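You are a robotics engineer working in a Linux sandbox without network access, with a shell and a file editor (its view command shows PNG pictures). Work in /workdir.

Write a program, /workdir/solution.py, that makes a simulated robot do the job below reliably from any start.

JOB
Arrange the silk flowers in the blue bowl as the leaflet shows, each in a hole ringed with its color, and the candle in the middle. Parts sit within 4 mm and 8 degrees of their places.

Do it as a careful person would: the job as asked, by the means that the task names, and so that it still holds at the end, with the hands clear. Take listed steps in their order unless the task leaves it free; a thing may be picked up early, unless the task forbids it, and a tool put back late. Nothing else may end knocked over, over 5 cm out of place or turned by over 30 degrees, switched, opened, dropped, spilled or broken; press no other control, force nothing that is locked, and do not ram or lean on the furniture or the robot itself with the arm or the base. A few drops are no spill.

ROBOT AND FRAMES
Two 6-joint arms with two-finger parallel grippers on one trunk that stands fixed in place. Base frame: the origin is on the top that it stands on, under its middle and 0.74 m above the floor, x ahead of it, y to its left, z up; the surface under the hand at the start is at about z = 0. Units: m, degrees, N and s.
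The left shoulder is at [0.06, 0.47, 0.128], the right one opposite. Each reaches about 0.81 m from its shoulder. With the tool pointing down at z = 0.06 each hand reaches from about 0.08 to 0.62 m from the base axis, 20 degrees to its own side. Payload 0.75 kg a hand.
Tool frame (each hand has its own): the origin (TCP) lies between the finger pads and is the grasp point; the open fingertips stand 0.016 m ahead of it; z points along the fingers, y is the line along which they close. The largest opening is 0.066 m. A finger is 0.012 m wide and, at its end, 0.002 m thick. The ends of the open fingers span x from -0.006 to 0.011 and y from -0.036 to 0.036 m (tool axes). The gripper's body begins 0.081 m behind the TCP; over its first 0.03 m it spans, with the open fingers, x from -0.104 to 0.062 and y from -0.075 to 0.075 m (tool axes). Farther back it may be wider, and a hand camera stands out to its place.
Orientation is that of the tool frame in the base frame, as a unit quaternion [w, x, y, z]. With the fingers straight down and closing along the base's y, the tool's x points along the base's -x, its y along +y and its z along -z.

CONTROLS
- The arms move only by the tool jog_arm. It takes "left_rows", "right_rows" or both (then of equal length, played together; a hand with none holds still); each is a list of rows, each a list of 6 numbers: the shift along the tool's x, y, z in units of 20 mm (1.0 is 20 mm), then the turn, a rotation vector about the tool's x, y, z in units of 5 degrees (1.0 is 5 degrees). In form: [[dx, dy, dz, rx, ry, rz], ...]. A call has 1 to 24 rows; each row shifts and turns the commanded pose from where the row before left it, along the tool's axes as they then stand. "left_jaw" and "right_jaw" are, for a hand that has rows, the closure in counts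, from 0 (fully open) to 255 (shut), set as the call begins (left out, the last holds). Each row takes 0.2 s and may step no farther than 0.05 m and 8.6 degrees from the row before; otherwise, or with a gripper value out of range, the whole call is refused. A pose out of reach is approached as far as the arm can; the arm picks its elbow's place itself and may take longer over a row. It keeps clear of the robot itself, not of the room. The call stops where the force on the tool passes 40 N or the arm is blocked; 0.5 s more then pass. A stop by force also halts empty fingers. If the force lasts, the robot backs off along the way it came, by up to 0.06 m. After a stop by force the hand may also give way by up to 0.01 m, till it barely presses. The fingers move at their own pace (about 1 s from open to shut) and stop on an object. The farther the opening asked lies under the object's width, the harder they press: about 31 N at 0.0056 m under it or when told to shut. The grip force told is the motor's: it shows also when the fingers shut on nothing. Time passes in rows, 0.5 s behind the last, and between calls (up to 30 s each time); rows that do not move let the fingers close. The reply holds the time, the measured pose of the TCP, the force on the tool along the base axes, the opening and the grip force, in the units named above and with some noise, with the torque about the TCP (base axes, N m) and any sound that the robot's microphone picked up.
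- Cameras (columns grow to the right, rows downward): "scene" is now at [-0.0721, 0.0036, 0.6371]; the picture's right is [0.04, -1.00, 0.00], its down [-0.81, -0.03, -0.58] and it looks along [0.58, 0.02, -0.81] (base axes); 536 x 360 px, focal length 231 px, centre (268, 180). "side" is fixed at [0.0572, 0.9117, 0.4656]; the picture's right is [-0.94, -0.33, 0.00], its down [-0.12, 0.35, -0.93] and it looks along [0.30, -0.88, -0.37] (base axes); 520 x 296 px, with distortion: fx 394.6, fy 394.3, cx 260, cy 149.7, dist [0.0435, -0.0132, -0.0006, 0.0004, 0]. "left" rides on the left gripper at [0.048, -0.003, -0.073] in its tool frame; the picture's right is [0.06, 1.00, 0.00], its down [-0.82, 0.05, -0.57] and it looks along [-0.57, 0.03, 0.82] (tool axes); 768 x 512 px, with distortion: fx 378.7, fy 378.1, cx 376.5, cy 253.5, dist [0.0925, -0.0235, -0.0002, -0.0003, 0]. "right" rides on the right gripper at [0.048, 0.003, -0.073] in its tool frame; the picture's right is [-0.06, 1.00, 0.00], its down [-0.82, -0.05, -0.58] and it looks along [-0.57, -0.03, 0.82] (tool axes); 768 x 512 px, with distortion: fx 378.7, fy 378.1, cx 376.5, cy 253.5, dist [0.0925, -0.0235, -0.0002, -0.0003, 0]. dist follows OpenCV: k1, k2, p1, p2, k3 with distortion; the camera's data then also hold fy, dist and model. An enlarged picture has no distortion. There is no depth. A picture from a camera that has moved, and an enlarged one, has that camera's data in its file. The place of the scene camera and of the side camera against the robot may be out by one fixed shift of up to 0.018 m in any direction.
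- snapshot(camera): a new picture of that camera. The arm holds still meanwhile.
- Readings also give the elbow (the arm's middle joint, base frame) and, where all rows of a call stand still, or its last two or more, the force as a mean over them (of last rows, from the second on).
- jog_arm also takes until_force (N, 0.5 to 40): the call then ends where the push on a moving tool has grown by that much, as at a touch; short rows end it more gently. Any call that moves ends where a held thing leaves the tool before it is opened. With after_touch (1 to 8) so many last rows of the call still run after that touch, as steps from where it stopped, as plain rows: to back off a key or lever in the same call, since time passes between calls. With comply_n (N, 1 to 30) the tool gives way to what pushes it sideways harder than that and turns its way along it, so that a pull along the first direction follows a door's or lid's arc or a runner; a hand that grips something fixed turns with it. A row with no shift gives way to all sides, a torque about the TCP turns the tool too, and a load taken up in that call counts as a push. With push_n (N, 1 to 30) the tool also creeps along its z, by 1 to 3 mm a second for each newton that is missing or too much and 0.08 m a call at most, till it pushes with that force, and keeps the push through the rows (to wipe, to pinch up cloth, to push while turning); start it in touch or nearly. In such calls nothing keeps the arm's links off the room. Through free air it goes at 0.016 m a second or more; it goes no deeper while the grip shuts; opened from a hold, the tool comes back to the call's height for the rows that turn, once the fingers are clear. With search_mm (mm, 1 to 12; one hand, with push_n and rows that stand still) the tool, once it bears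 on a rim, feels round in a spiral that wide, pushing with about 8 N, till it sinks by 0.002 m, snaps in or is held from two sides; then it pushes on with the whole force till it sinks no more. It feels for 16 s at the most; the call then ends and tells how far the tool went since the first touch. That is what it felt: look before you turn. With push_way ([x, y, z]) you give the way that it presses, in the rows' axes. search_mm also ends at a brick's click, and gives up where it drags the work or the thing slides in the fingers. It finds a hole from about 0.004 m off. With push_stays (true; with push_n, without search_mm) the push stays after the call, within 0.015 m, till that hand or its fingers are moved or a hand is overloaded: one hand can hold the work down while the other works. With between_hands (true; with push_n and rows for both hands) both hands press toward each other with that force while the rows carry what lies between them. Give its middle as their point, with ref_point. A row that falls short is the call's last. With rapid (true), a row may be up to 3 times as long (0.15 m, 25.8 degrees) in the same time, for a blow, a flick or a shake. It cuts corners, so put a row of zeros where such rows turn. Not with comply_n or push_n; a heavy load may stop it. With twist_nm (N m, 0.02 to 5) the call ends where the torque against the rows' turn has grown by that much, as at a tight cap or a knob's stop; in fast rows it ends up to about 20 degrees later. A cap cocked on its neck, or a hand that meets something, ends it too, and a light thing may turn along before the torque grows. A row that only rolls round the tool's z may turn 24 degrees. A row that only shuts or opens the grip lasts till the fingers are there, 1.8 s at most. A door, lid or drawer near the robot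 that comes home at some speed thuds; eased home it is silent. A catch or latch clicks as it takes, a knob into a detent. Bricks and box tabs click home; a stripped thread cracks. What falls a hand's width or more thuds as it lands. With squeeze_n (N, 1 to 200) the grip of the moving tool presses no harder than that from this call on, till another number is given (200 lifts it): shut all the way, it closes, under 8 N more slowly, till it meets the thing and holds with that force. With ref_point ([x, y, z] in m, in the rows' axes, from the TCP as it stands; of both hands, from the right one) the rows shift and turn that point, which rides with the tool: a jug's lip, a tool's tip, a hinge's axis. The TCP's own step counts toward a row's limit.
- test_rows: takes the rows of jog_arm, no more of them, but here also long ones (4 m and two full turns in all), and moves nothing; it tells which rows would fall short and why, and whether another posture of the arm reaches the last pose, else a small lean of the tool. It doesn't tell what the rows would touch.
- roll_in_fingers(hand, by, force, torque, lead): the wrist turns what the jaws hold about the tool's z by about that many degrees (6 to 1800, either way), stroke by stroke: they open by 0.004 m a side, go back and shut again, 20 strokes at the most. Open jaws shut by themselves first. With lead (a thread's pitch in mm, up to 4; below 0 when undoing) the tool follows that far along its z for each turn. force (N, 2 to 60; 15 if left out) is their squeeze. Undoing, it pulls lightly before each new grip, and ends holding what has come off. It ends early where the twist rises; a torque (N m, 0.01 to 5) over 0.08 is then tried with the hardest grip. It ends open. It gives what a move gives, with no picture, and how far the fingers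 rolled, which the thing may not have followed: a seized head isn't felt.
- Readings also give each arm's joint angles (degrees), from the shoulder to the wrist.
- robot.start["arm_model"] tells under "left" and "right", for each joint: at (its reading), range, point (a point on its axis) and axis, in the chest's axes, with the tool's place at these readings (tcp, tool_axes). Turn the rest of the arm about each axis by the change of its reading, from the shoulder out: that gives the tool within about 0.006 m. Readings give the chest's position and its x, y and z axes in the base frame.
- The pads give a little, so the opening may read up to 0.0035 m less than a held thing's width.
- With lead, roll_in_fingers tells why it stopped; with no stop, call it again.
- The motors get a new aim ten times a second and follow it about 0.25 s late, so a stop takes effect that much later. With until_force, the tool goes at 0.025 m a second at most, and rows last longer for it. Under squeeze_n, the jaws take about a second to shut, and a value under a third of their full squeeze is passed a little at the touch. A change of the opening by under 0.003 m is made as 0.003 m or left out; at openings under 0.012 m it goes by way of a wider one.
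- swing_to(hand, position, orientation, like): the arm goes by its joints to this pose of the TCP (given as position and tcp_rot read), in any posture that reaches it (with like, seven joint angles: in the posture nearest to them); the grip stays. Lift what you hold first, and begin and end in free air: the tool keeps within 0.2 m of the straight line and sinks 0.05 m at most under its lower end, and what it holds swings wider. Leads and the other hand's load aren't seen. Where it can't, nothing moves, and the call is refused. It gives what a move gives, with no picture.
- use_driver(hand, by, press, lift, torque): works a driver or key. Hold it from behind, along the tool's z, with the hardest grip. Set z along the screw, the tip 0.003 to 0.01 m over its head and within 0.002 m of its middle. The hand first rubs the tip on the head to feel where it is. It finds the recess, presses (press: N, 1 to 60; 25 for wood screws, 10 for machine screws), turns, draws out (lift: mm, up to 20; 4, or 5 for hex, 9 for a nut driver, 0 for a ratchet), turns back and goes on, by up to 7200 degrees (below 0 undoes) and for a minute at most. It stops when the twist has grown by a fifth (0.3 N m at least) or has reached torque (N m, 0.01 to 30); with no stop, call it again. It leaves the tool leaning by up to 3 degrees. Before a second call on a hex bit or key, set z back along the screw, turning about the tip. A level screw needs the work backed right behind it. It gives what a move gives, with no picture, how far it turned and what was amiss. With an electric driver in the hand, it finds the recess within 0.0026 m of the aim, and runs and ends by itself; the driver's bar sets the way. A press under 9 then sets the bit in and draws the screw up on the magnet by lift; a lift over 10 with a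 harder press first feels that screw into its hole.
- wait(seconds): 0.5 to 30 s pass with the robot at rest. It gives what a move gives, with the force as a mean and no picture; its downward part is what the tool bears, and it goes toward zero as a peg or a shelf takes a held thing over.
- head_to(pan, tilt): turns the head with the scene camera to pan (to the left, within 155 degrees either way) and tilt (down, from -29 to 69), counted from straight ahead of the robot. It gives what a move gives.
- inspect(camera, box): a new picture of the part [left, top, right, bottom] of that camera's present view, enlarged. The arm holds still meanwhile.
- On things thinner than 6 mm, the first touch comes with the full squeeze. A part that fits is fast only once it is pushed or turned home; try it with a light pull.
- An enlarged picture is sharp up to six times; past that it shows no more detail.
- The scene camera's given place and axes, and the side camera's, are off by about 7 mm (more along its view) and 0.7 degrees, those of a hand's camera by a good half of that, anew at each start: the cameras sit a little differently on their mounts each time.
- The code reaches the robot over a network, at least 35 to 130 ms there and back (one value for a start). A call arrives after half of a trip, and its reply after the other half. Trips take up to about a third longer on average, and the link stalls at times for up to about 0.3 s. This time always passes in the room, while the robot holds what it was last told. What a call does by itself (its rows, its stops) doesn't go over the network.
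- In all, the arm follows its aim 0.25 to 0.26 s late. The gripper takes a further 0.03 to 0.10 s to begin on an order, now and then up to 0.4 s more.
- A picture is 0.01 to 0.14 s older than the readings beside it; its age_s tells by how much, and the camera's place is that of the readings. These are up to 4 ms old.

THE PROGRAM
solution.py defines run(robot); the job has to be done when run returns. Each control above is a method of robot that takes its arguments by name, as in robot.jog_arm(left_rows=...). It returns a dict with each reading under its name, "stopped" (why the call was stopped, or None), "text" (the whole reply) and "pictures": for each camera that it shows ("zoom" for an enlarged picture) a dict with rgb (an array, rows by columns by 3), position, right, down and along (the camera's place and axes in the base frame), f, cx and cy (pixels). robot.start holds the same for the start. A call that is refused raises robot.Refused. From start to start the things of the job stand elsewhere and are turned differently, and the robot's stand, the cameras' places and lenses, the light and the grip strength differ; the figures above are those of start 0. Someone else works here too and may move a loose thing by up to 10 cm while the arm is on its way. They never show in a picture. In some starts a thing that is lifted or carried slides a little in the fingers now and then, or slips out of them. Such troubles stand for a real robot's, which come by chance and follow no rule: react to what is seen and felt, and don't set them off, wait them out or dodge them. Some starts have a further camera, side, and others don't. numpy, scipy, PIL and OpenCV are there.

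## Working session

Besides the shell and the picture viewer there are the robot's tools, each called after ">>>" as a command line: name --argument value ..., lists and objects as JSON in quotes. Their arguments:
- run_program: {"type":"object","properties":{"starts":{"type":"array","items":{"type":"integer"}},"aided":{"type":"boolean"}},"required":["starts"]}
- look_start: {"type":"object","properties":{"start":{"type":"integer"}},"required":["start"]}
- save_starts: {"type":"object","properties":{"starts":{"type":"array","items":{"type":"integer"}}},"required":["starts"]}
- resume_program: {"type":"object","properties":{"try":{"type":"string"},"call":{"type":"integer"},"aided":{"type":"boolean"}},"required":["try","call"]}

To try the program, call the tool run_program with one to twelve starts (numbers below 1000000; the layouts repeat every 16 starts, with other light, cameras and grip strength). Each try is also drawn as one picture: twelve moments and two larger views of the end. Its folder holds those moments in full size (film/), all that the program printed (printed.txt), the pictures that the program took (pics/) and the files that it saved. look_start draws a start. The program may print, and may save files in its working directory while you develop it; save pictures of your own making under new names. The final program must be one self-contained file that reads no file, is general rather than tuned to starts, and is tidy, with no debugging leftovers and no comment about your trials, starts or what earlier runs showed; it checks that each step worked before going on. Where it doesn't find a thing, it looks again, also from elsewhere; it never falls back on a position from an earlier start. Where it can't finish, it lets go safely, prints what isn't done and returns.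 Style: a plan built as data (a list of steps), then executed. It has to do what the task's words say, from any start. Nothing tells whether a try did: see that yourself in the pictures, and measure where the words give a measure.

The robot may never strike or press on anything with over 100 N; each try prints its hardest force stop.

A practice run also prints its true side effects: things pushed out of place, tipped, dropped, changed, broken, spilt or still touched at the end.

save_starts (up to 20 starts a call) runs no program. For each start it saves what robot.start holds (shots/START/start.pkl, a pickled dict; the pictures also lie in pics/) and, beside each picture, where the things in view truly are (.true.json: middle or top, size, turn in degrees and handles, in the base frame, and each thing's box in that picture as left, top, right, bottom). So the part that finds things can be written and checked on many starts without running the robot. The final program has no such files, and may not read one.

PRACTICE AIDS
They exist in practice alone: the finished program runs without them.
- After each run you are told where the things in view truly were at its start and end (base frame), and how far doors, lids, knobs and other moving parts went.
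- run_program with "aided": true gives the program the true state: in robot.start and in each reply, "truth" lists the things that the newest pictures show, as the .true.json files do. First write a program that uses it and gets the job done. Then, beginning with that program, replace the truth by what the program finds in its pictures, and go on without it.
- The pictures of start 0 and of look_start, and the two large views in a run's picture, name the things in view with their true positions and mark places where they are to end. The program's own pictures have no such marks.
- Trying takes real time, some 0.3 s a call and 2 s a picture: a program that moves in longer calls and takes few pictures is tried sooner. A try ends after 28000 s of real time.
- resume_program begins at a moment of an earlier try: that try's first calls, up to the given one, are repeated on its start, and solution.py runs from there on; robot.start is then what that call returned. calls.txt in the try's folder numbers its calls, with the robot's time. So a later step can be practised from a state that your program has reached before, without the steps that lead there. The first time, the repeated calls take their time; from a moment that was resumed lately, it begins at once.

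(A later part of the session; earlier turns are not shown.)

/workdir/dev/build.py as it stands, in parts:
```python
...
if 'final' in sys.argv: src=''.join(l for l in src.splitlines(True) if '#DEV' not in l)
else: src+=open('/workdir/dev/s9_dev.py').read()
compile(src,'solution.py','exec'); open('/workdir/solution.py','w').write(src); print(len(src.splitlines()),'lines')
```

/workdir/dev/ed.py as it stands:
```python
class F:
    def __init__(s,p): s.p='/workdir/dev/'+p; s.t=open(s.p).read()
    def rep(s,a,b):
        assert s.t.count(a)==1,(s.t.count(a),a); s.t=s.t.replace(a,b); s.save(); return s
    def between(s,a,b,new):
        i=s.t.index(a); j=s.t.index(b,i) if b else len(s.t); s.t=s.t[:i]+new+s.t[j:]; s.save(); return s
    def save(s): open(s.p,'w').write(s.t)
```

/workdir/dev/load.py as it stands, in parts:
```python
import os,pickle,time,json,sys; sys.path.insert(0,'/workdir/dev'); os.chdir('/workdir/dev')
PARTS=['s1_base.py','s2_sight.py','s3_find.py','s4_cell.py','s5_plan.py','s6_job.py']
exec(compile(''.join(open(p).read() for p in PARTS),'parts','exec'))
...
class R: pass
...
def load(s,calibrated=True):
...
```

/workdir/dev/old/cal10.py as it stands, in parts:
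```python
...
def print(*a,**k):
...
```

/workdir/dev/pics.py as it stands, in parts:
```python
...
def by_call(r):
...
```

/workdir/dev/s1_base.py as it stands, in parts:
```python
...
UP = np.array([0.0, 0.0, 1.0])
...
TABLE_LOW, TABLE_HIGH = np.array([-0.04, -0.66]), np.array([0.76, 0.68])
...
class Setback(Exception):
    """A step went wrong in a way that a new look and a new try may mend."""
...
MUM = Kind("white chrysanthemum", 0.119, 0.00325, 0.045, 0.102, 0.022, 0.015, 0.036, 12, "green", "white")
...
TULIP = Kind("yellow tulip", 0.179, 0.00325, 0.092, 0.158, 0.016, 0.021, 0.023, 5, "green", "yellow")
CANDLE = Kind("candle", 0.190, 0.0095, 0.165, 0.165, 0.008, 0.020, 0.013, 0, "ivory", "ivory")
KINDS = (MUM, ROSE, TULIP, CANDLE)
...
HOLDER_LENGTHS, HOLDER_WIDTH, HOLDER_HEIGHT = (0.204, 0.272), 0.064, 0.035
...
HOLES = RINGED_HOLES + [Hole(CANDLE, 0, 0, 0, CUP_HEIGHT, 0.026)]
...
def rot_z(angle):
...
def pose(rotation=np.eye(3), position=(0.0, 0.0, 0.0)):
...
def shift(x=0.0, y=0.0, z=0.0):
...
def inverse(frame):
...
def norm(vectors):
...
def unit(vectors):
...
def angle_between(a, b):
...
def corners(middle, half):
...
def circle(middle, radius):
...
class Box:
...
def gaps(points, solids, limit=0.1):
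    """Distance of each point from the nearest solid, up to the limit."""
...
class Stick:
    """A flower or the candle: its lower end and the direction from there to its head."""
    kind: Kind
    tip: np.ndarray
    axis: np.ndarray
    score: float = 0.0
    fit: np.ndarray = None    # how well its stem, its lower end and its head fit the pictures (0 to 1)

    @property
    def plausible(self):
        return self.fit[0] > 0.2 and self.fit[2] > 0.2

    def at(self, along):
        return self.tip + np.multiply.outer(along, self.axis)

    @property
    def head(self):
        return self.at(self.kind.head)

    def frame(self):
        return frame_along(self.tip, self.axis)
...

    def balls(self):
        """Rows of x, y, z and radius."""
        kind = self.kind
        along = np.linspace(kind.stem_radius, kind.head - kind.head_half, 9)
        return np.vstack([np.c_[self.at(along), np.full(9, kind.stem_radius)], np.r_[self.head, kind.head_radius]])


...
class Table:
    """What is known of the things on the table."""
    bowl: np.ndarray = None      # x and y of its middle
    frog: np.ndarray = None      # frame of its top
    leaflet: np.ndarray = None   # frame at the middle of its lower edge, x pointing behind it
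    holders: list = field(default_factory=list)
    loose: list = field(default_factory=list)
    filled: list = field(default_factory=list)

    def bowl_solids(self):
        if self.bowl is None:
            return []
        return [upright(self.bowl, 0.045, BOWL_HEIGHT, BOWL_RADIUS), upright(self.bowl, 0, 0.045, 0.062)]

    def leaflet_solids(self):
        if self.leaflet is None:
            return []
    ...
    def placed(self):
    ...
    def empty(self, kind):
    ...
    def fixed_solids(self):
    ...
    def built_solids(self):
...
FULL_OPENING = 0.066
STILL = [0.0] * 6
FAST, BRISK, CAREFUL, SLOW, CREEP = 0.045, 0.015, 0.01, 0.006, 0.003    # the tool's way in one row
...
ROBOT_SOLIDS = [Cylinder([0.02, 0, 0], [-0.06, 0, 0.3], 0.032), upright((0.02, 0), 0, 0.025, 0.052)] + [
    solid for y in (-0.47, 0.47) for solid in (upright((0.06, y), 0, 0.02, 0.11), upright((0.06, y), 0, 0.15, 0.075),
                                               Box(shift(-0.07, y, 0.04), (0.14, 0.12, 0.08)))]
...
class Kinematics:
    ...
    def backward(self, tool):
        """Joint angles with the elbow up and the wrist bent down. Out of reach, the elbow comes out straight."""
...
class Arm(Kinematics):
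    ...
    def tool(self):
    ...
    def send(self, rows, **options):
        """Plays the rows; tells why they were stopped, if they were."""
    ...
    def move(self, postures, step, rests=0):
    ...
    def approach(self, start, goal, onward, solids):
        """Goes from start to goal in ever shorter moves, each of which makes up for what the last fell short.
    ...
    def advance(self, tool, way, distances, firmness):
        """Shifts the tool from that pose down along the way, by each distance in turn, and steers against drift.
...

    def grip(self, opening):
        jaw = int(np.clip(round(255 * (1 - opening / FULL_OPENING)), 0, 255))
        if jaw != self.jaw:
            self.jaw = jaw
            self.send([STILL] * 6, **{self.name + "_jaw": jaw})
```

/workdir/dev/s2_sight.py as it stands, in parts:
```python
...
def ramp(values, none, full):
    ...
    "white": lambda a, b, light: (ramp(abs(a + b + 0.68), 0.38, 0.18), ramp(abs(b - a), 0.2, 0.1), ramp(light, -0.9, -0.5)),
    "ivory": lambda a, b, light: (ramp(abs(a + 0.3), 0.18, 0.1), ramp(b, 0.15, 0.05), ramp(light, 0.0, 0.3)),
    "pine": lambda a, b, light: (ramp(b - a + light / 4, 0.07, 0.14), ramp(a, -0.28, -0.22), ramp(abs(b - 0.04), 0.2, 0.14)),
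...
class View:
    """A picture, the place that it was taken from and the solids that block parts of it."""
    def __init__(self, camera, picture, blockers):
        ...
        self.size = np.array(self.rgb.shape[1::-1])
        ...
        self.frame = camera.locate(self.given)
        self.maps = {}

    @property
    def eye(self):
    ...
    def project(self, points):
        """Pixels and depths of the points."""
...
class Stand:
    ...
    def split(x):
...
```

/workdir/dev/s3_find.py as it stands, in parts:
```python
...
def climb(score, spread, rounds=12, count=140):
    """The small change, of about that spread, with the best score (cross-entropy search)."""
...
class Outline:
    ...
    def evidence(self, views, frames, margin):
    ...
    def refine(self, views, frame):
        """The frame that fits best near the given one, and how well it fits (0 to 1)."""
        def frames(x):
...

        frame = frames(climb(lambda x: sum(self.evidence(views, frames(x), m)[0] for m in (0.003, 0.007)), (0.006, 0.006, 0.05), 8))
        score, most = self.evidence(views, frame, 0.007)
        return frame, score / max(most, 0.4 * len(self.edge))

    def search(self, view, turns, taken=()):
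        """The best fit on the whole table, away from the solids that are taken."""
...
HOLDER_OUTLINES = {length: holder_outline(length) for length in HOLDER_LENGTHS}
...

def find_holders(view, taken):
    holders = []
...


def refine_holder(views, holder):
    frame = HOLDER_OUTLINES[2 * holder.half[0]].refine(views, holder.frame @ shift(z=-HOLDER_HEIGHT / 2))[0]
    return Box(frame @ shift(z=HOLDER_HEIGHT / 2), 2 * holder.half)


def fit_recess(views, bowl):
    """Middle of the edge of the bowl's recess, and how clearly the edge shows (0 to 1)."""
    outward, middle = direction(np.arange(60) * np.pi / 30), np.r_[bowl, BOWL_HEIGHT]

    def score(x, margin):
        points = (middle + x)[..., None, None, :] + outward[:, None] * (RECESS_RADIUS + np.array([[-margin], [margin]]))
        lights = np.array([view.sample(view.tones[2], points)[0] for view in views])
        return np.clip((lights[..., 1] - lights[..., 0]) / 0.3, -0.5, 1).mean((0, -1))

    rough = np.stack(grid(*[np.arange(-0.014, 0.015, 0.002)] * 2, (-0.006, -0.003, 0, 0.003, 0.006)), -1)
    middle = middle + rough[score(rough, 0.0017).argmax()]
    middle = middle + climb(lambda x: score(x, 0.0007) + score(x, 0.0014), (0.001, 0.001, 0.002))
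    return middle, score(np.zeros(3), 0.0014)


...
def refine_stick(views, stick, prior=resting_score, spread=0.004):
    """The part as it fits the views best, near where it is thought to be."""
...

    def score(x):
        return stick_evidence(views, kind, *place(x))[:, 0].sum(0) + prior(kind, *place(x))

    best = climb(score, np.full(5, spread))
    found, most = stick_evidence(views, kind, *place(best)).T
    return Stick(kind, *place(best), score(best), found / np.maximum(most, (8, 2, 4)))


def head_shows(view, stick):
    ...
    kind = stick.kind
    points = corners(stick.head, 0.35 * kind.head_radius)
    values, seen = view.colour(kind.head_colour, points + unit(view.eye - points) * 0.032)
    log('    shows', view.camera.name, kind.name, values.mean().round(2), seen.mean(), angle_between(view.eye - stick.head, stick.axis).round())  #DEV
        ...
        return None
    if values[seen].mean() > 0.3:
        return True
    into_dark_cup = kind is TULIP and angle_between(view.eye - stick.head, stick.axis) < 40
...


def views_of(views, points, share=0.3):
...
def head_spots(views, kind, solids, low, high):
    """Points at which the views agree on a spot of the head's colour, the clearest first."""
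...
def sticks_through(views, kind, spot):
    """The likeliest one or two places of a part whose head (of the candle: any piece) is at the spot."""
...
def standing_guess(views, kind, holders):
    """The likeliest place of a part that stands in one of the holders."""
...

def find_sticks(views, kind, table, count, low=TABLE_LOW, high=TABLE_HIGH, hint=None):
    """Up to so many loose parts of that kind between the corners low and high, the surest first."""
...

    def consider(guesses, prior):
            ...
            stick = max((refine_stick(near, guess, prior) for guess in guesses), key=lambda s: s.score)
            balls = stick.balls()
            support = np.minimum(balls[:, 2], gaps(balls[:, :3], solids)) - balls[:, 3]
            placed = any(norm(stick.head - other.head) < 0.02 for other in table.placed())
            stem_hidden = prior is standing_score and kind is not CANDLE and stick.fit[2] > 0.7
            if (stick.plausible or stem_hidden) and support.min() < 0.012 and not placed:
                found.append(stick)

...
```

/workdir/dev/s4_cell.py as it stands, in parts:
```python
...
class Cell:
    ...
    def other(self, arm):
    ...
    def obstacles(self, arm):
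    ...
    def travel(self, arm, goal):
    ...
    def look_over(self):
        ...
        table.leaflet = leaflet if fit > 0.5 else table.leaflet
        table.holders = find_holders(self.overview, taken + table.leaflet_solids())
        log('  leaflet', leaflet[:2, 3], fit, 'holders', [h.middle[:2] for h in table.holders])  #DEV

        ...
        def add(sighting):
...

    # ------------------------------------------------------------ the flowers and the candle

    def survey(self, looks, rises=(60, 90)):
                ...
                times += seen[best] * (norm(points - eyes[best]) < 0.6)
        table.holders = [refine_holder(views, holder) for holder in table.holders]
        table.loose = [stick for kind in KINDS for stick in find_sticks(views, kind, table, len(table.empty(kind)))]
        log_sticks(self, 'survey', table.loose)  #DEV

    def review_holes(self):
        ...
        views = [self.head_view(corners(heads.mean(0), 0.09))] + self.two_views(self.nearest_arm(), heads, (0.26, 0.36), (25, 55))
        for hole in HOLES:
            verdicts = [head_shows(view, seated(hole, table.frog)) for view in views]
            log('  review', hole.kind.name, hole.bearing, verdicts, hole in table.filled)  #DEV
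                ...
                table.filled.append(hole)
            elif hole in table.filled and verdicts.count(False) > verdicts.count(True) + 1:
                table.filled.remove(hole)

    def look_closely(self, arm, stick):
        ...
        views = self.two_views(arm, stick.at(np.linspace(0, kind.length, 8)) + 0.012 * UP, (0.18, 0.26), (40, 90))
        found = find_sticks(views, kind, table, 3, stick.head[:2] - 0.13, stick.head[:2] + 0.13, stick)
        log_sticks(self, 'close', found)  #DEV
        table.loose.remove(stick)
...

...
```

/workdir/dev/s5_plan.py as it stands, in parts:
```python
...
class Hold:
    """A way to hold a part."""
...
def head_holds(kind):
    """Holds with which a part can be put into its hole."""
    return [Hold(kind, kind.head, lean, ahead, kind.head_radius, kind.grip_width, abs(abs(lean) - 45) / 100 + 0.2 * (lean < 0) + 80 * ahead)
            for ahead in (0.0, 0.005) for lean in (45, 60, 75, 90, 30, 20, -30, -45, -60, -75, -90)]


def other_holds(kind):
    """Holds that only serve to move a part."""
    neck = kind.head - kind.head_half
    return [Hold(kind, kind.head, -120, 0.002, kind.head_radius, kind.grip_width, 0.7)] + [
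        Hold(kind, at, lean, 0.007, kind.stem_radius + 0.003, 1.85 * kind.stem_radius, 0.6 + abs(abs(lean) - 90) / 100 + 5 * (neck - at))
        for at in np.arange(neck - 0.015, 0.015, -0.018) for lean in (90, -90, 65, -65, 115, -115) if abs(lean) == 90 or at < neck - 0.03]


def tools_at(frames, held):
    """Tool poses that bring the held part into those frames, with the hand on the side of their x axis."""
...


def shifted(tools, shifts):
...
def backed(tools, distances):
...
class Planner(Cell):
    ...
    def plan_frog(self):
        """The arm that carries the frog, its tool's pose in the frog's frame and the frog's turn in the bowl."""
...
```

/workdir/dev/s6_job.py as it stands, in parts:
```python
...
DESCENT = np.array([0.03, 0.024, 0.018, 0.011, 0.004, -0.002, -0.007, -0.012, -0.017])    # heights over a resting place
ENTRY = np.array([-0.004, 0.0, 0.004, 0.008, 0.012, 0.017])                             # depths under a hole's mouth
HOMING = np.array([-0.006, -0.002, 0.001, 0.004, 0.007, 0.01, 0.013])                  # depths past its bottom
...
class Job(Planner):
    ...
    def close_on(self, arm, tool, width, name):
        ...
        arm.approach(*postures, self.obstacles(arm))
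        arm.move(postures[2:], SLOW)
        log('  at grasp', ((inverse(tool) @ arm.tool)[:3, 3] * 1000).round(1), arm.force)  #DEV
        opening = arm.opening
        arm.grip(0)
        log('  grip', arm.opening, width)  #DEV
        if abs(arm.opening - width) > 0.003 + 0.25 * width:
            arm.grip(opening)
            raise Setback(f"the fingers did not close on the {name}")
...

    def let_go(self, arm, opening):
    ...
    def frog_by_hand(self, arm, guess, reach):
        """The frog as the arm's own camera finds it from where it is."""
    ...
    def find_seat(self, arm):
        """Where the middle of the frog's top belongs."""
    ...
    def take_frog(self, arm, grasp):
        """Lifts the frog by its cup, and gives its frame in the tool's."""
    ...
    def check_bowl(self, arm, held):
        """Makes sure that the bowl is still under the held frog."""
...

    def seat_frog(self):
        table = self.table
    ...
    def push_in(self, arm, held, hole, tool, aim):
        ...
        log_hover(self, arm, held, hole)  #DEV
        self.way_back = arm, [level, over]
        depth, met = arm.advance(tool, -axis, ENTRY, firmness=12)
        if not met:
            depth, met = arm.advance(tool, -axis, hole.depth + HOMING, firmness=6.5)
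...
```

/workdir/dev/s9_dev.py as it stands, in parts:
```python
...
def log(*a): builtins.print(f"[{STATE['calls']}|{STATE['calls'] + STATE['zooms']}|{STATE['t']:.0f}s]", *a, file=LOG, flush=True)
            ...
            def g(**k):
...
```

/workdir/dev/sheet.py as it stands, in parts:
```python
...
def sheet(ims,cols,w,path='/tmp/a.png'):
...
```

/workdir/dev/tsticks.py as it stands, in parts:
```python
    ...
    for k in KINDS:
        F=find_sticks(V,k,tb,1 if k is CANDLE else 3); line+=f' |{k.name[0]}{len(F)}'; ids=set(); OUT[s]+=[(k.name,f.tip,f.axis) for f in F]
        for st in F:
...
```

```bash
cd /workdir/dev; cp -r . /tmp/dev_021 2>/dev/null; python - <<'EOF'
from ed import F
f=F('s1_base.py')
f.rep('''    def balls(self):
        """Rows of x, y, z and radius."""
        kind = self.kind
        along = np.linspace(kind.stem_radius, kind.head - kind.head_half, 9)
        return np.vstack([np.c_[self.at(along), np.full(9, kind.stem_radius)], np.r_[self.head, kind.head_radius]])''',
'''    def balls(self, count=9):
        """Rows of x, y, z and radius: so many for the stem and one for the head."""
        kind = self.kind
        along = np.linspace(kind.stem_radius, kind.head - kind.head_half, count)
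        return np.vstack([np.c_[self.at(along), np.full(count, kind.stem_radius)], np.r_[self.head, kind.head_radius]])''')
f.rep('''    filled: list = field(default_factory=list)
''','''    filled: list = field(default_factory=list)
    tried: set = field(default_factory=set)    # holes into which a part has been pushed, with or without success
''')
f.rep('''    def grip(self, opening):
        jaw = int(np.clip(round(255 * (1 - opening / FULL_OPENING)), 0, 255))
        if jaw != self.jaw:
            self.jaw = jaw
            self.send([STILL] * 6, **{self.name + "_jaw": jaw})''','''    def grip(self, opening):
        """Moves the fingers; tells why they were stopped, if they were."""
        jaw = int(np.clip(round(255 * (1 - opening / FULL_OPENING)), 0, 255))
        if jaw == self.jaw:
            return None
        self.jaw = jaw
        return self.send([STILL] * 6, **{self.name + "_jaw": jaw})''')
f=F('s2_sight.py')
f.rep('''ramp(b, 0.15, 0.05), ramp(light, 0.0, 0.3)),''','''ramp(b, 0.15, 0.05), ramp(b, -0.33, -0.27), ramp(light, 0, 0.3)),''')
f.rep('''        self.maps = {}
''','''        self.maps = {}
        self.call = STATE['calls']  #DEV
''')
f=F('s3_find.py')
f.rep('''        frame = frames(climb(lambda x: sum(self.evidence(views, frames(x), m)[0] for m in (0.003, 0.007)), (0.006, 0.006, 0.05), 8))
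        score, most = self.evidence(views, frame, 0.007)
        return frame, score / max(most, 0.4 * len(self.edge))
''','''        def score(x):
            return sum(self.evidence(views, frames(x), m)[0] for m in (0.003, 0.007)) - 0.1 * norm(x / spread) ** 2

        spread = np.array([0.006, 0.006, 0.05])
        frame = frames(climb(score, spread, 8))
        found, most = self.evidence(views, frame, 0.007)
        return frame, found / max(most, 0.4 * len(self.edge))
''')
f.between('def find_holders','def fit_recess','''def refine_holder(views, holder):
    """The holder as it fits the views best, and how well it fits."""
    frame, fit = HOLDER_OUTLINES[2 * holder.half[0]].refine(views, holder.frame @ shift(z=-HOLDER_HEIGHT / 2))
    return Box(frame @ shift(z=HOLDER_HEIGHT / 2), 2 * holder.half), fit


def find_holders(view, taken, known):
    """The holders that show clearly, and those of the known ones that still show in part."""
    holders = []
    while True:
        fits = [(*outline.search(view, np.arange(0, 180, 7.5), taken + holders), length) for length, outline in HOLDER_OUTLINES.items()]
        frame, fit, length = max(fits, key=lambda f: f[1] * f[2] ** 0.3)
        if fit < 0.65:
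            break
        holders.append(Box(frame @ shift(z=HOLDER_HEIGHT / 2), (length, HOLDER_WIDTH, HOLDER_HEIGHT)))
    return holders + [old for old in known if gaps(old.middle, holders) > 0.02 and refine_holder([view], old)[1] > 0.3]


''')
f.rep('''    points = corners(stick.head, 0.35 * kind.head_radius)
''','''    points = stick.at(np.linspace(0.07, 0.17, 8)) if kind is CANDLE else corners(stick.head, 0.35 * kind.head_radius)
''')
f.rep('''    if values[seen].mean() > 0.3:
''','''    if values[seen].mean() > (0.4 if kind is CANDLE else 0.3):
''')
f.between('def find_sticks',None,'''def distinct(sticks):
    """The parts, the surest first, without those that only repeat a surer one."""
    kept = []
    for stick in sorted(sticks, key=lambda s: -s.score):
        if all(norm(stick.head - other.head) > 0.025 and norm(stick.tip - other.tip) > 0.008 for other in kept):
            kept.append(stick)
    return kept


def find_sticks(views, kind, table, count, hints, low=TABLE_LOW, high=TABLE_HIGH):
    """Up to so many loose parts of that kind between the corners low and high, the surest first."""
    solids, found = table.fixed_solids() + ROBOT_SOLIDS, []

    def consider(guesses, standing=False):
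        near = views_of(views, guesses[0].at(np.linspace(0, kind.length, 10)), 0.1)
        if not near:
            return
        stick = max((refine_stick(near, guess, standing_score if standing else resting_score) for guess in guesses), key=lambda s: s.score)
        stem, _, head = stick.fit
        if kind is CANDLE:
            shows = head > 0.2 and stem > (0.2 if standing else 0.6)
        else:
            shows = head > 0.2 and stem > 0.2 or standing and head > 0.7
        balls = stick.balls()
        supported = np.min(np.minimum(balls[:, 2], gaps(balls[:, :3], solids)) - balls[:, 3]) < 0.012
        if shows and supported and all(norm(stick.head - other.head) > 0.02 for other in table.placed()):
            found.append(stick)

    if not count:
        return []
    if table.holders:
        consider([standing_guess(views, kind, table.holders)], standing=True)
    for hint in hints:
        if hint.kind is kind:
            consider([hint], standing=angle_between(hint.axis, UP) < 15)
    if not (found and kind is CANDLE):
        explained = []
        for rank, spot in enumerate(head_spots(views, kind, solids, low, high)[:20]):
            if rank >= count + 5 and len(distinct(found)) >= count:
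                break
            if all(norm(spot - other.head) > 0.02 for other in explained):
                before = len(found)
                consider(sticks_through(views, kind, spot))
                explained += found[before:]
    return distinct(found)[:count]
''')
f=F('s1_base.py')
f.rep('''    @property
    def plausible(self):
        return self.fit[0] > 0.2 and self.fit[2] > 0.2

''','')
f=F('s4_cell.py')
f.rep('taken + table.leaflet_solids())\n','taken + table.leaflet_solids(), table.holders)\n')
f.rep('''        table.holders = [refine_holder(views, holder) for holder in table.holders]
        table.loose = [stick for kind in KINDS for stick in find_sticks(views, kind, table, len(table.empty(kind)))]
''','''        dump(self, 'survey', views)  #DEV
        table.holders = [refine_holder(views, holder)[0] for holder in table.holders]
        table.loose = [stick for kind in KINDS for stick in find_sticks(views, kind, table, len(table.empty(kind)), table.loose)]
''')
f.rep('''        for hole in HOLES:
            verdicts =''','''        dump(self, 'review', views)  #DEV
        for hole in table.tried:
            verdicts =''')
f.rep('''verdicts.count(False) > verdicts.count(True) + 1:''','''verdicts.count(False) >= 2:''')
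f.rep('''        found = find_sticks(views, kind, table, 3, stick.head[:2] - 0.13, stick.head[:2] + 0.13, stick)
''','''        dump(self, 'close', views, stick)  #DEV
        before = table.holders  #DEV
        table.holders = [refine_holder(views, h)[0] if gaps(stick.head, [h]) < 0.06 else h for h in table.holders]
        log_holders(before, table.holders)  #DEV
        found = find_sticks(views, kind, table, 3, [stick], stick.head[:2] - 0.13, stick.head[:2] + 0.13)
''')
f=F('s5_plan.py')
f.between('''    neck = kind.head - kind.head_half
    return [Hold(kind, kind.head, -120''','def tools_at','''    return [Hold(kind, kind.head, -120, 0.002, kind.head_radius, kind.grip_width, 0.7)] + [
        Hold(kind, at, lean, 0.007, kind.stem_radius + 0.003, 1.85 * kind.stem_radius, 1 + abs(abs(lean) - 90) / 100 + 5 * (kind.bare - at))
        for at in np.arange(kind.bare - 0.012, 0.012, -0.018) for lean in (90, -90, 65, -65, 115, -115)]


''')
f.rep('''    balls = stick.balls()

    def trouble(slide):
        shifts = np.vstack([np.linspace(0, slide, 9)[1:], slide + np.outer(np.arange(1, 9) * 0.008, UP)])
''','''    balls = stick.balls(30) + (0, 0, 0, 0.002)

    def trouble(slide):
        shifts = np.vstack([np.linspace(0, slide, 13)[1:], slide + np.outer(np.arange(1, 17) * 0.004, UP)])
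''')
f=F('s6_job.py')
f.rep('''ENTRY = np''','''CLOSING_IN = np.array([-0.016, -0.006, 0.0])                                            # along the tool, to a grip
ENTRY = np''')
f.rep('''        arm.move(postures[2:], SLOW)
''','''        reached, met = arm.advance(tool, tool[:3, 2], CLOSING_IN, firmness=10)
        if met and reached < -0.007:
            raise Setback(f"something keeps the fingers from the {name}")
        if met:
            arm.move(arm.backward(backed(tool, [0.001 - reached])), CREEP)
''')
f.rep('''        arm.grip(0)
        log('  grip', arm.opening, width)  #DEV
        if abs(arm.opening - width) > 0.003 + 0.25 * width:
''','''        stopped = arm.grip(0)
        log('  grip', arm.opening, width)  #DEV
        if stopped or abs(arm.opening - width) > 0.003 + 0.25 * width:
''')
f.between('    def seat_frog(self):','    # ------------------------------------------------------------ the flowers and','''    def lower_frog(self, arm, held, seat):
        """Sets the held frog down in the recess. If it lands on the edge, it is tried again the way that the edge pushed it."""
        def postures(*heights):
            return arm.backward(shifted(seat @ inverse(held), np.outer(heights, UP)))

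        for _ in range(4):
            for _ in range(4):
                before, held = held, inverse(arm.tool) @ self.frog_by_hand(arm, arm.tool @ held, 0.01)
                if arm.tool[2, 3] < (seat @ inverse(held))[2, 3] + 0.05 and norm((held - before)[:2, 3]) < 0.001:
                    break
                arm.approach(*postures(0.07, 0.036, 0.012), self.obstacles(arm))
            free = arm.force
            reached, met = arm.advance(seat @ inverse(held), -UP, -DESCENT, firmness=16)
            log('  frog down', ((arm.tool @ held - seat)[:3, 3] * 1000).round(1), met, arm.force - free)  #DEV
            if not met:
                break
            if reached > -0.007:
                return seat
            seat = shift(*0.0015 * unit((arm.force - free) * (1, 1, 0))) @ seat
            arm.move(postures(0.07), CAREFUL)
        raise Setback("the frog does not come to rest in the bowl")

    def seat_frog(self):
        table = self.table
        if table.frog_seated:
            return
        arm, grasp, turn = self.plan_frog()
        seat = pose(rot_z(turn), self.find_seat(arm))
        held = self.take_frog(arm, grasp)
        over = arm.backward(shift(z=0.085) @ seat @ inverse(held))
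        self.travel(arm, over)
        self.check_bowl(arm, held)
        self.way_back = arm, [over]
        table.frog = self.lower_frog(arm, held, seat)
        self.let_go(arm, 0.05)
        table.frog = self.frog_by_hand(arm, table.frog, 0.008)
        if not table.frog_seated:
            raise Setback("the frog does not sit flat in the bowl")

''')
f.rep('''        self.way_back = arm, [level, over]
''','''        self.way_back = arm, [level, over]
        self.table.tried.add(hole)
''')
open('s9_dev.py','a').write('''
def plain(x):
    if isinstance(x, Kind): return ('#kind', KINDS.index(x))
    if isinstance(x, Hole): return ('#hole', HOLES.index(x))
    if isinstance(x, View): return ('#view', x.camera.name, x.call, x.frame, x.given, x.camera.table_tone, plain(x.blockers))
    if isinstance(x, (Cylinder, Box, Stick, Table)): return ('#obj', type(x).__name__, {k: plain(v) for k, v in x.__dict__.items()})
    if isinstance(x, (list, set)): return [plain(v) for v in x]
    return x
def dump(job, tag, views, extra=None):
    with open('dumps.pkl', 'ab') as f: pickle.dump(dict(tag=tag, call=STATE['calls'], views=plain(views), table=plain(job.table), extra=plain(extra), truth=STATE['truth'], arms=[(a.offset, a.q) for a in job.arms]), f)
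def log_holders(before, after):
    for a, b in zip(before, after):
        if a is not b:
            ts = [t for t in STATE['truth'] if 'holder' in t['name']]
            log('   holder', b.middle[:2].round(3), 'moved', ((inverse(a.frame) @ b.frame)[:2, 3] * 1000).round(1), np.degrees((inverse(a.frame) @ b.frame)[1, 0]).round(1), *(['ERR', (min((b.middle - t['centre'] for t in ts), key=norm)[:2] * 1000).round(1)] if ts else []))
''')
open('load.py','a').write('''
STATE=dict(calls=0)
def dump(*a): pass
def log_holders(*a): pass
def dumps_of(run,tag=None,call=None):
    from pics import by_call
    m=by_call(run); f=open(f'../runs/{run}/dumps.pkl','rb')
    def real(x):
        if isinstance(x,list): return [real(v) for v in x]
        if isinstance(x,tuple) and x and isinstance(x[0],str):
            if x[0]=='#kind': return KINDS[x[1]]
            if x[0]=='#hole': return HOLES[x[1]]
            if x[0]=='#obj':
                o=object.__new__(globals()[x[1]]); o.__dict__.update({k:real(v) for k,v in x[2].items()}); return o
            _,name,c,frame,given,tone,bl=x
            p=m[c]; j=json.load(open(p[:-4]+'.json')); j['rgb']=cv2.imread(p)[...,::-1].copy()
            cam=R(); cam.name=name; cam.table_tone=tone; cam.locate=lambda g:frame
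            v=View(cam,j,real(bl)); v.call=c; return v
        return x
    while True:
        try: d=pickle.load(f)
        except EOFError: return
        if (tag is None or d['tag']==tag) and (call is None or d['call']==call): yield {k:real(v) if k in('views','table','extra') else v for k,v in d.items()}
''')
F('tsticks.py').rep('1 if k is CANDLE else 3)','1 if k is CANDLE else 3,[])')
EOF
python build.py; python lint.py; python - <<'EOF'
import pickle
D=pickle.load(open('/workdir/data/col0.pkl','rb')); print(sorted({x['tag'] for x in D['rec']}))
EOF
cat tplan.py | head -30
```

```text
2129 lines
undefined {}
unused ['_', '__getattr__', 'run', 'time']
odd attrs set()
long [1663, 1711, 2107, 2124, 2129]
['bowl', 'bowlzoom', 'cal', 'overview', 'survey', 'tile']
exec(open('/workdir/dev/load.py').read())
for s in map(int,sys.argv[1:]):
    D=pickle.load(open(f'../data/col{s}.pkl','rb')); job=Job(robot_of(s)); job.table=tb=table_of(D); t0=time.time()
    tb.loose=[Stick([k for k in KINDS if k.name==n][0],t,a) for n,t,a in pickle.load(open(f'../data/sticks{s}.pkl','rb'))]
    arm,g,turn=job.plan_frog(); tb.frog=pose(rot_z(turn),[*tb.bowl,0.077]); line=f'{s} frog {arm.name[0]} {np.degrees(np.arccos(-g[2,2])):.0f} turn {np.degrees(turn):.0f} ({time.time()-t0:.0f}s)'
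    for k in KINDS:
        line+=' | '
        for _ in range(7):
            st=[x for x in tb.loose if x.kind is k]
            if not st: break
            try:
                e=job.plan_errand(st,0); tb.loose.remove(e.stick); line+=f' {e.arm.name[0]}{e.hold.lean}'+('s' if e.hold.at<k.head else 'a' if e.hold.ahead else '')
                if e.hole: line+=f'/{job.plan_put(e.arm,e.hold.held(),e.hold.radius,e.hole).score:.1f}'; tb.filled.append(e.hole)
                else: line+='>'; tb.loose.append(e.hold.held().moved(job.plan_lay_down(e.arm,e.hold.held(),e.hold.radius)))
            except Setback as x: line+=f' !!{x} {[x.head.round(2).tolist() for x in st]}'; break
    print(line,f'{time.time()-t0:.0f}s',flush=True)
```

```bash
cd /workdir/dev; (timeout 560 python tsticks.py tile,survey 0 1 2 3 4 5 6 7 > /tmp/a.txt 2>&1 &  timeout 560 python tsticks.py tile,survey 8 9 10 11 12 13 14 15 > /tmp/b.txt 2>&1; wait); cat /tmp/a.txt /tmp/b.txt
```

```text
0 |w3 7/0.6 7/0.6 185!![ -97. -116.  106.] dt-30 sc39 fit[0.24 0.94 0.43] at[0.31 0.2  0.15] |r3 7/0.8 10/0.7 9/0.9 |y3 7/0.9 12/0.9 18!![12.  6. 12.] dt8 sc71 fit[0.85 0.05 0.96] at[ 0.5  -0.29  0.02] |c1 5/0.5 5s
1 |w3 8/0.9 5/0.9 33!![-16. -28.   2.] dt-3 sc54 fit[0.95 0.   0.7 ] at[ 0.22 -0.28  0.03] |r3 5/1.0 3/0.9 28!![27. -7.  1.] dt3 sc58 fit[ 0.62 -0.03  0.91] at[ 0.14 -0.05  0.02] |y3 3/0.9 5/0.8 2/0.9 |c1 7/0.8 5s
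2 |w3 9/0.9 9/0.6 4/0.4 |r3 5/0.7 8/0.4 8/0.7 |y3 9/0.8 9/0.8 6/0.4 |c1 9/0.9 4s
3 |w3 7/0.9 4/0.7 2/0.9 |r3 4/0.9 1/0.5 3/0.8 |y3 7/0.8 4/0.4 4/0.5 |c1 2/0.5 5s
4 |w3 5/0.8 7/0.7 4/0.5 |r3 3/0.9 6/0.8 8/0.9 |y3 2/0.9 3/0.8 3/0.9 |c1 6/0.5 4s
5 |w3 5/0.7 7/0.7 3/0.4 |r3 4/0.5 5/0.7 2/0.7 |y3 8/0.7 6/0.5 6/0.5 |c1 7/0.9 5s
6 |w3 7/0.8 11/0.6 11!![9. 4. 4.] dt-10 sc26 fit[ 0.31 -0.38  0.75] at[0.54 0.39 0.04] |r3 10/0.7 12/1.0 11/0.7 |y3 9/0.8 12/0.7 10/0.7 |c1 6/0.8 5s
7 |w3 3/0.9 4/0.8 6/0.8 |r3 5/0.9 3/0.8 4/0.5 |y3 2/0.9 6/0.8 6/0.8 |c1 7/0.8 5s
8 |w3 8/0.9 5/0.9 11/0.6 |r3 7/1.0 7/0.9 7/0.9 |y3 4/1.0 8/0.8 7/0.7 |c1 7/0.9 6s
9 |w3 3/0.9 9/0.5 8/0.6 |r3 2/0.7 8/0.5 3/0.3 |y2 9/0.5 3/0.5 |c1 5/0.9 5s
10 |w3 7/0.9 6/0.9 3/0.8 |r3 4/0.9 3/1.0 5/0.6 |y3 5/0.8 4/0.8 5/0.9 |c1 4/0.9 5s
11 |w3 3/0.9 7/0.8 5/0.7 |r3 5/0.9 7/0.8 3/0.9 |y3 6/0.9 5/0.9 2/0.6 |c1 3/0.6 5s
12 |w3 3/0.8 2/0.7 1/0.7 |r3 5/0.5 12/1.0 4/0.9 |y3 3/0.7 5/0.8 26!![-12.  -0.  23.] dt15 sc35 fit[ 0.33 -0.54  0.88] at[ 0.64 -0.45  0.02] |c1 4/0.5 4s
13 |w3 4/0.9 6/0.9 6/0.8 |r3 6/0.9 7/0.8 4/0.0 |y3 4/0.9 2/0.7 7/0.8 |c1 6/0.7 5s
14 |w3 8/0.8 3/0.7 4/0.8 |r3 10/0.9 5/0.8 7/0.8 |y3 4/0.8 4/0.8 8/0.8 |c1 8/0.5 5s
15 |w3 7/0.8 4/0.8 5/0.6 |r3 5/0.8 5/0.9 4/0.8 |y3 5/0.8 4/0.9 3/0.9 |c1 12/0.7 5s
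```

```bash
cd /workdir/dev; cat > t0.py <<'EOF'
from load import *
np.set_printoptions(precision=2)
for s,k in((0,MUM),(9,TULIP)):
    D,V,tb,c=load(s); V=[v for v in V if v.tag in('tile','survey')]
    for v in V: v.blockers+=tb.fixed_solids()
    print(tb.bowl,tb.frog[:2,3],[(np.round(t['centre'],2).tolist(),round(t['tilt'])) for t in D['truth'] if k.name.split()[-1] in t['name']])
    sp=head_spots(V,k,tb.fixed_solids()+ROBOT_SOLIDS,TABLE_LOW,TABLE_HIGH)
    for p in sp[:12]:
        st=max((refine_stick(V,g) for g in sticks_through(V,k,p)),key=lambda s:s.score); print(p,st.head,st.axis,st.fit,round(st.score))
EOF
python t0.py
```

```text
[0.42 0.14] [0.25 0.38] [([0.33, -0.29, 0.02], 78), ([0.52, 0.32, 0.02], 78), ([0.42, 0.29, 0.02], 78)]
[0.41 0.26 0.02] [0.41 0.26 0.02] [-0.4  -0.89  0.24] [0.63 0.53 0.85] 103
[0.52 0.28 0.02] [0.52 0.28 0.02] [-0.01 -0.98  0.21] [0.59 0.14 0.78] 75
[ 0.32 -0.32  0.03] [ 0.31 -0.32  0.03] [-0.65 -0.73  0.21] [0.52 0.07 0.79] 34
[0.38 0.23 0.07] [0.37 0.23 0.08] [0.2  0.98 0.06] [0.25 0.82 0.19] 36
[ 0.28 -0.3   0.08] [ 0.28 -0.3   0.07] [-0.72 -0.12  0.68] [0.09 0.51 0.22] 20
[0.58 0.17 0.02] [0.59 0.16 0.02] [-0.16  0.97  0.2 ] [0.   0.   0.76] 15
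[ 0.23 -0.25  0.17] [ 0.22 -0.25  0.16] [ 0.22 -0.66 -0.72] [0.17 0.9  0.18] 18
[0.32 0.19 0.15] [0.31 0.2  0.16] [-0.33  0.64  0.69] [0.24 0.93 0.4 ] 38
[0.3  0.19 0.17] [0.31 0.2  0.16] [-0.69 -0.13  0.71] [0.29 0.1  0.14] 28
[ 0.55 -0.02  0.12] [ 0.56 -0.01  0.12] [-0.46 -0.6   0.65] [0.04 0.84 0.45] 12
[0.52 0.09 0.08] [0.51 0.08 0.1 ] [0.97 0.08 0.23] [0.21 0.48 0.53] 18
[0.54 0.08 0.07] [0.55 0.08 0.06] [ 0.09  0.58 -0.81] [0.04 0.99 0.35] 12
[0.38 0.05] [0.2 0.2] [([0.53, 0.14, 0.01], 85), ([0.27, 0.04, 0.01], 85), ([0.5, -0.3, 0.01], 85)]
[0.54 0.06 0.02] [0.54 0.06 0.02] [ 0.17 -0.98  0.1 ] [0.82 0.62 0.49] 68
[ 0.29 -0.02  0.02] [ 0.29 -0.03  0.02] [ 0.33 -0.94  0.1 ] [0.51 0.35 0.65] 56
[ 0.51 -0.37  0.02] [ 0.51 -0.36  0.02] [ 0.46 -0.85 -0.26] [ 0.18 -0.22  0.61] 23
[ 0.46 -0.34  0.06] [ 0.45 -0.34  0.07] [ 0.45 -0.82 -0.35] [0.23 0.04 1.  ] 16
[ 0.24 -0.03  0.09] [ 0.24 -0.02  0.09] [ 0.   -0.81  0.58] [0.53 0.16 0.16] 28
```

```bash
cd /workdir/dev; python - <<'EOF'
from ed import F
f=F('s3_find.py')
f.rep('''        balls = stick.balls()
        supported = np.min(np.minimum(balls[:, 2], gaps(balls[:, :3], solids)) - balls[:, 3]) < 0.012
        if shows and supported and all(''','''        if shows and (standing or supported(stick, solids)) and all(''')
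f.rep('''def distinct(sticks):''','''def supported(stick, solids):
    """Whether the part touches something, and has something not far under its heavy end."""
    balls = stick.balls()
    free = np.minimum(balls[:, 2], gaps(balls[:, :3], solids)) - balls[:, 3]
    return free.min() < 0.012 and free[-5:].min() < 0.025


def distinct(sticks):''')
f.rep("solids, found = table.fixed_solids() + ROBOT_SOLIDS, []","solids, found = table.built_solids() + ROBOT_SOLIDS, []")
f.rep('''        stick = max((refine_stick(near, guess, standing_score if standing else resting_score) for guess in guesses), key=lambda s: s.score)
''','''        prior = standing_score if standing else resting_score
        stick = max((refine_stick(near, guess, prior) for guess in guesses), key=lambda s: s.score)
''')
f=F('s5_plan.py')
f.between('''    return [Hold(kind, kind.head, -120''','def tools_at','''    by_stem = [Hold(kind, at, lean, 0.007, kind.stem_radius + 0.003, 1.85 * kind.stem_radius,
                    1 + abs(abs(lean) - 90) / 100 + 5 * (kind.bare - at))
               for at in np.arange(kind.bare - 0.012, 0.012, -0.018) for lean in (90, -90, 65, -65, 115, -115)]
    return [Hold(kind, kind.head, -120, 0.002, kind.head_radius, kind.grip_width, 0.7)] + by_stem


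''')
f.between('''    return [Hold(kind, kind.head, lean, ahead''','def other_holds','''    return [Hold(kind, kind.head, lean, ahead, kind.head_radius, kind.grip_width,
                 abs(abs(lean) - 45) / 100 + 0.2 * (lean < 0) + 80 * ahead)
            for ahead in (0.0, 0.005) for lean in (45, 60, 75, 90, 30, 20, -30, -45, -60, -75, -90)]


''')
EOF
(timeout 560 python tsticks.py tile,survey 0 2 5 10 13 14 | cut -c1-200 > /tmp/a.txt 2>&1 ; timeout 400 python tplan.py 0 2 5 10 11 12 >> /tmp/a.txt 2>&1 ) &  timeout 560 python tplan.py 1 3 4 6 7 8 9 13 14 15 > /tmp/b.txt 2>&1; wait; cat /tmp/a.txt /tmp/b.txt
```

```text
0 |w3 7/0.6 7/0.6 226!![  44. -210.   71.] dt-1 sc19 fit[0.21 0.5  0.53] at[0.51 0.08 0.1 ] |r3 7/0.8 10/0.7 9/0.9 |y3 7/0.9 12/0.9 18!![12.  6. 12.] dt8 sc71 fit[0.85 0.03 0.96] at[ 0.5  -0.29  0.02]
2 |w3 9/0.9 9/0.6 4/0.4 |r3 5/0.7 8/0.4 8/0.7 |y3 9/0.8 9/0.8 6/0.4 |c1 9/0.9 4s
5 |w3 5/0.7 7/0.7 3/0.4 |r3 4/0.5 5/0.7 2/0.7 |y3 8/0.7 6/0.5 6/0.5 |c1 7/0.9 5s
10 |w3 7/0.9 6/0.9 3/0.8 |r3 4/0.9 3/1.0 5/0.6 |y3 5/0.8 4/0.8 5/0.9 |c1 4/0.9 4s
13 |w3 4/0.9 6/0.9 6/0.8 |r3 6/0.9 7/0.8 4/0.0 |y3 4/0.9 3/0.7 7/0.8 |c1 6/0.7 5s
14 |w3 8/0.8 3/0.7 5/0.8 |r3 10/0.9 5/0.8 7/0.8 |y3 4/0.8 4/0.8 6/0.9 |c1 8/0.5 5s
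0 frog l 0 turn 105 (2s) |  l75/4.0 l90/4.0 l-90/4.0 |  l60/4.0 r60/4.0 r60a> l45/4.0 |  l-45/4.0 r75/4.0 r-120a> l60/4.0 |  l45/4.0 8s
2 frog l 0 turn 15 (2s) |  l45/4.0 l45/4.0 r-90/4.0 |  r-60/4.0 r-60/3.9 r90> l60/4.0 |  r45a/4.0 r60a/4.0 r-120a> l45/3.9 |  l45/4.0 8s
5 frog l 0 turn 0 (2s) |  r45/4.0 l-90a/4.0 l-90s> l45/4.0 |  l60/4.0 r60a/4.0 r75a/3.9 |  r60/4.0 r-75/4.0 l45a/4.0 |  l45/4.0 7s
10 frog l 15 turn 0 (1s) |  l45/4.0 r60/4.0 l75/4.0 |  r60/4.0 r45a/4.0 l45a/4.0 |  r60/4.0 r60/4.0 l-30/4.0 |  l45/4.0 6s
11 frog l 0 turn 15 (2s) |  l45/4.0 l60/4.0 l75a/4.0 |  r45/4.0 l60/4.0 r45a/4.0 |  r60/4.0 r60/4.0 r90a> l45/4.0 |  l45/4.0 7s
12 frog l 15 turn 165 (2s) |  l60/4.0 r-60/4.0 l45/4.0 |  r45/4.0 r30/4.0 r-75/3.6 |  r45/4.0 r60/4.0 r-90s> r45/4.0 |  l45/4.0 8s
1 frog l 0 turn 15 (2s) |  l45/4.0 l45/4.0 r60/4.0 |  r45/4.0 l-45/4.0 l-60/4.0 |  r60/4.0 r-75a/4.0 l-75/4.0 |  l45/4.0 7s
3 frog l 0 turn 30 (2s) |  r45/4.0 l45/4.0 l75/4.0 |  r60/4.0 r60a/4.0 r90> l45/4.0 |  r45/4.0 r75/4.0 l75/4.0 |  l45/4.0 8s
4 frog l 0 turn 15 (2s) |  l45/4.0 l75/4.0 r75/4.0 |  r-60/4.0 r45a/4.0 l75a/3.5 |  r75/4.0 l-75a/4.0 r75/4.0 |  l45/4.0 7s
6 frog l 0 turn 75 (2s) |  l90/4.0 r-75/4.0 l30/4.0 |  r45/3.6 r45a/4.0 r45a/4.0 |  r45/4.0 r90a/3.7 l-75/4.0 |  l45/4.0 7s
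7 frog l 0 turn 15 (2s) |  l45/4.0 r-60/4.0 l60/4.0 |  r45/4.0 r60/4.0 l30/4.0 |  r45/4.0 r60/4.0 r45> l45/4.0 |  l45/4.0 8s
8 frog l 0 turn 0 (2s) |  l45/4.0 r45/4.0 l30/4.0 |  r45a/4.0 l60/4.0 r-60/4.0 |  l60/4.0 r75a/4.0 l-90/3.1 |  l45/4.0 7s
9 frog l 0 turn 90 (2s) |  l75/4.0 r75/4.0 l45/4.0 |  r-45/4.0 r75a/3.9 r-90s> l45/4.0 |  r60a/4.0 l-90s> l45/4.0 |  l45/4.0 8s
13 frog l 0 turn 105 (2s) |  l45/4.0 l45/4.0 r60/4.0 |  r45/4.0 l45/4.0 l45/4.0 |  r60/4.0 r-75a/4.0 r-65s> l60/4.0 |  l45/4.0 8s
14 frog l 0 turn 105 (2s) |  l45/4.0 l45/4.0 r75a/4.0 |  r60/4.0 r90> r45/4.0 l-120a> l45/4.0 |  r60/4.0 l60/4.0 r75a/4.0 |  l45/4.0 9s
15 frog l 0 turn 0 (2s) |  r75/4.0 l60/4.0 l45/4.0 |  l-45/4.0 l60/4.0 r60a/4.0 |  r60/4.0 r75/3.8 r45> l-60/4.0 |  l45/4.0 8s
```

```bash
cd /workdir/dev; cat > t0.py <<'EOF'
from load import *
np.set_printoptions(precision=3)
D,V,tb,c=load(0); V=[v for v in V if v.tag in('tile','survey')]; k=MUM
for v in V: v.blockers+=tb.fixed_solids()
sp=head_spots(V,k,tb.fixed_solids()+ROBOT_SOLIDS,TABLE_LOW,TABLE_HIGH); p=sp[2]
G=sticks_through(V,k,p); print([(g.head,g.axis) for g in G]); near=views_of(V,G[0].at(np.linspace(0,k.length,10)),0.1); print(len(near))
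for _ in range(5):
    st=max((refine_stick(near,g) for g in G),key=lambda s:s.score); print(st.head,st.axis,st.fit,round(st.score),supported(st,tb.fixed_solids()))
print([t for t in D['truth'] if 'chrys' in t['name']][0])
ims=[]
for v in near[:6]:
    px=v.project(st.at(np.array([0,0.06,0.102])))[0]; im=v.rgb.copy()
    for q in px: cv2.circle(im,tuple(int(x) for x in q),3,(0,255,255),1)
    c=px[1].astype(int); im=cv2.copyMakeBorder(im,100,100,100,100,0); ims.append(im[c[1]:c[1]+200,c[0]:c[0]+200])
sheet([i for i in ims if i.shape[:2]==(200,200)],6,300)
EOF
python t0.py
```

```text
[(array([ 0.317, -0.317,  0.034]), array([-0.532, -0.788,  0.309])), (array([ 0.317, -0.317,  0.034]), array([ 0.345, -0.708, -0.616]))]
4
[ 0.306 -0.316  0.036] [ 0.19  -0.728 -0.658] [0.174 0.681 0.624] 35 False
[ 0.309 -0.317  0.027] [-0.648 -0.733  0.206] [0.521 0.071 0.794] 34 True
[ 0.306 -0.316  0.036] [ 0.19  -0.728 -0.658] [0.173 0.681 0.625] 35 False
[ 0.312 -0.317  0.023] [-0.618 -0.759  0.204] [ 0.877 -0.35   0.884] 34 True
[ 0.312 -0.317  0.024] [-0.619 -0.758  0.206] [ 0.878 -0.359  0.887] 34 True
{'name': 'white silk chrysanthemum', 'centre': [0.331, -0.287, 0.016], 'size': [0.049, 0.05, 0.119], 'yaw': -130.0, 'tilt': 78, 'foot_top_z': [-0.021, 0.052]}
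```

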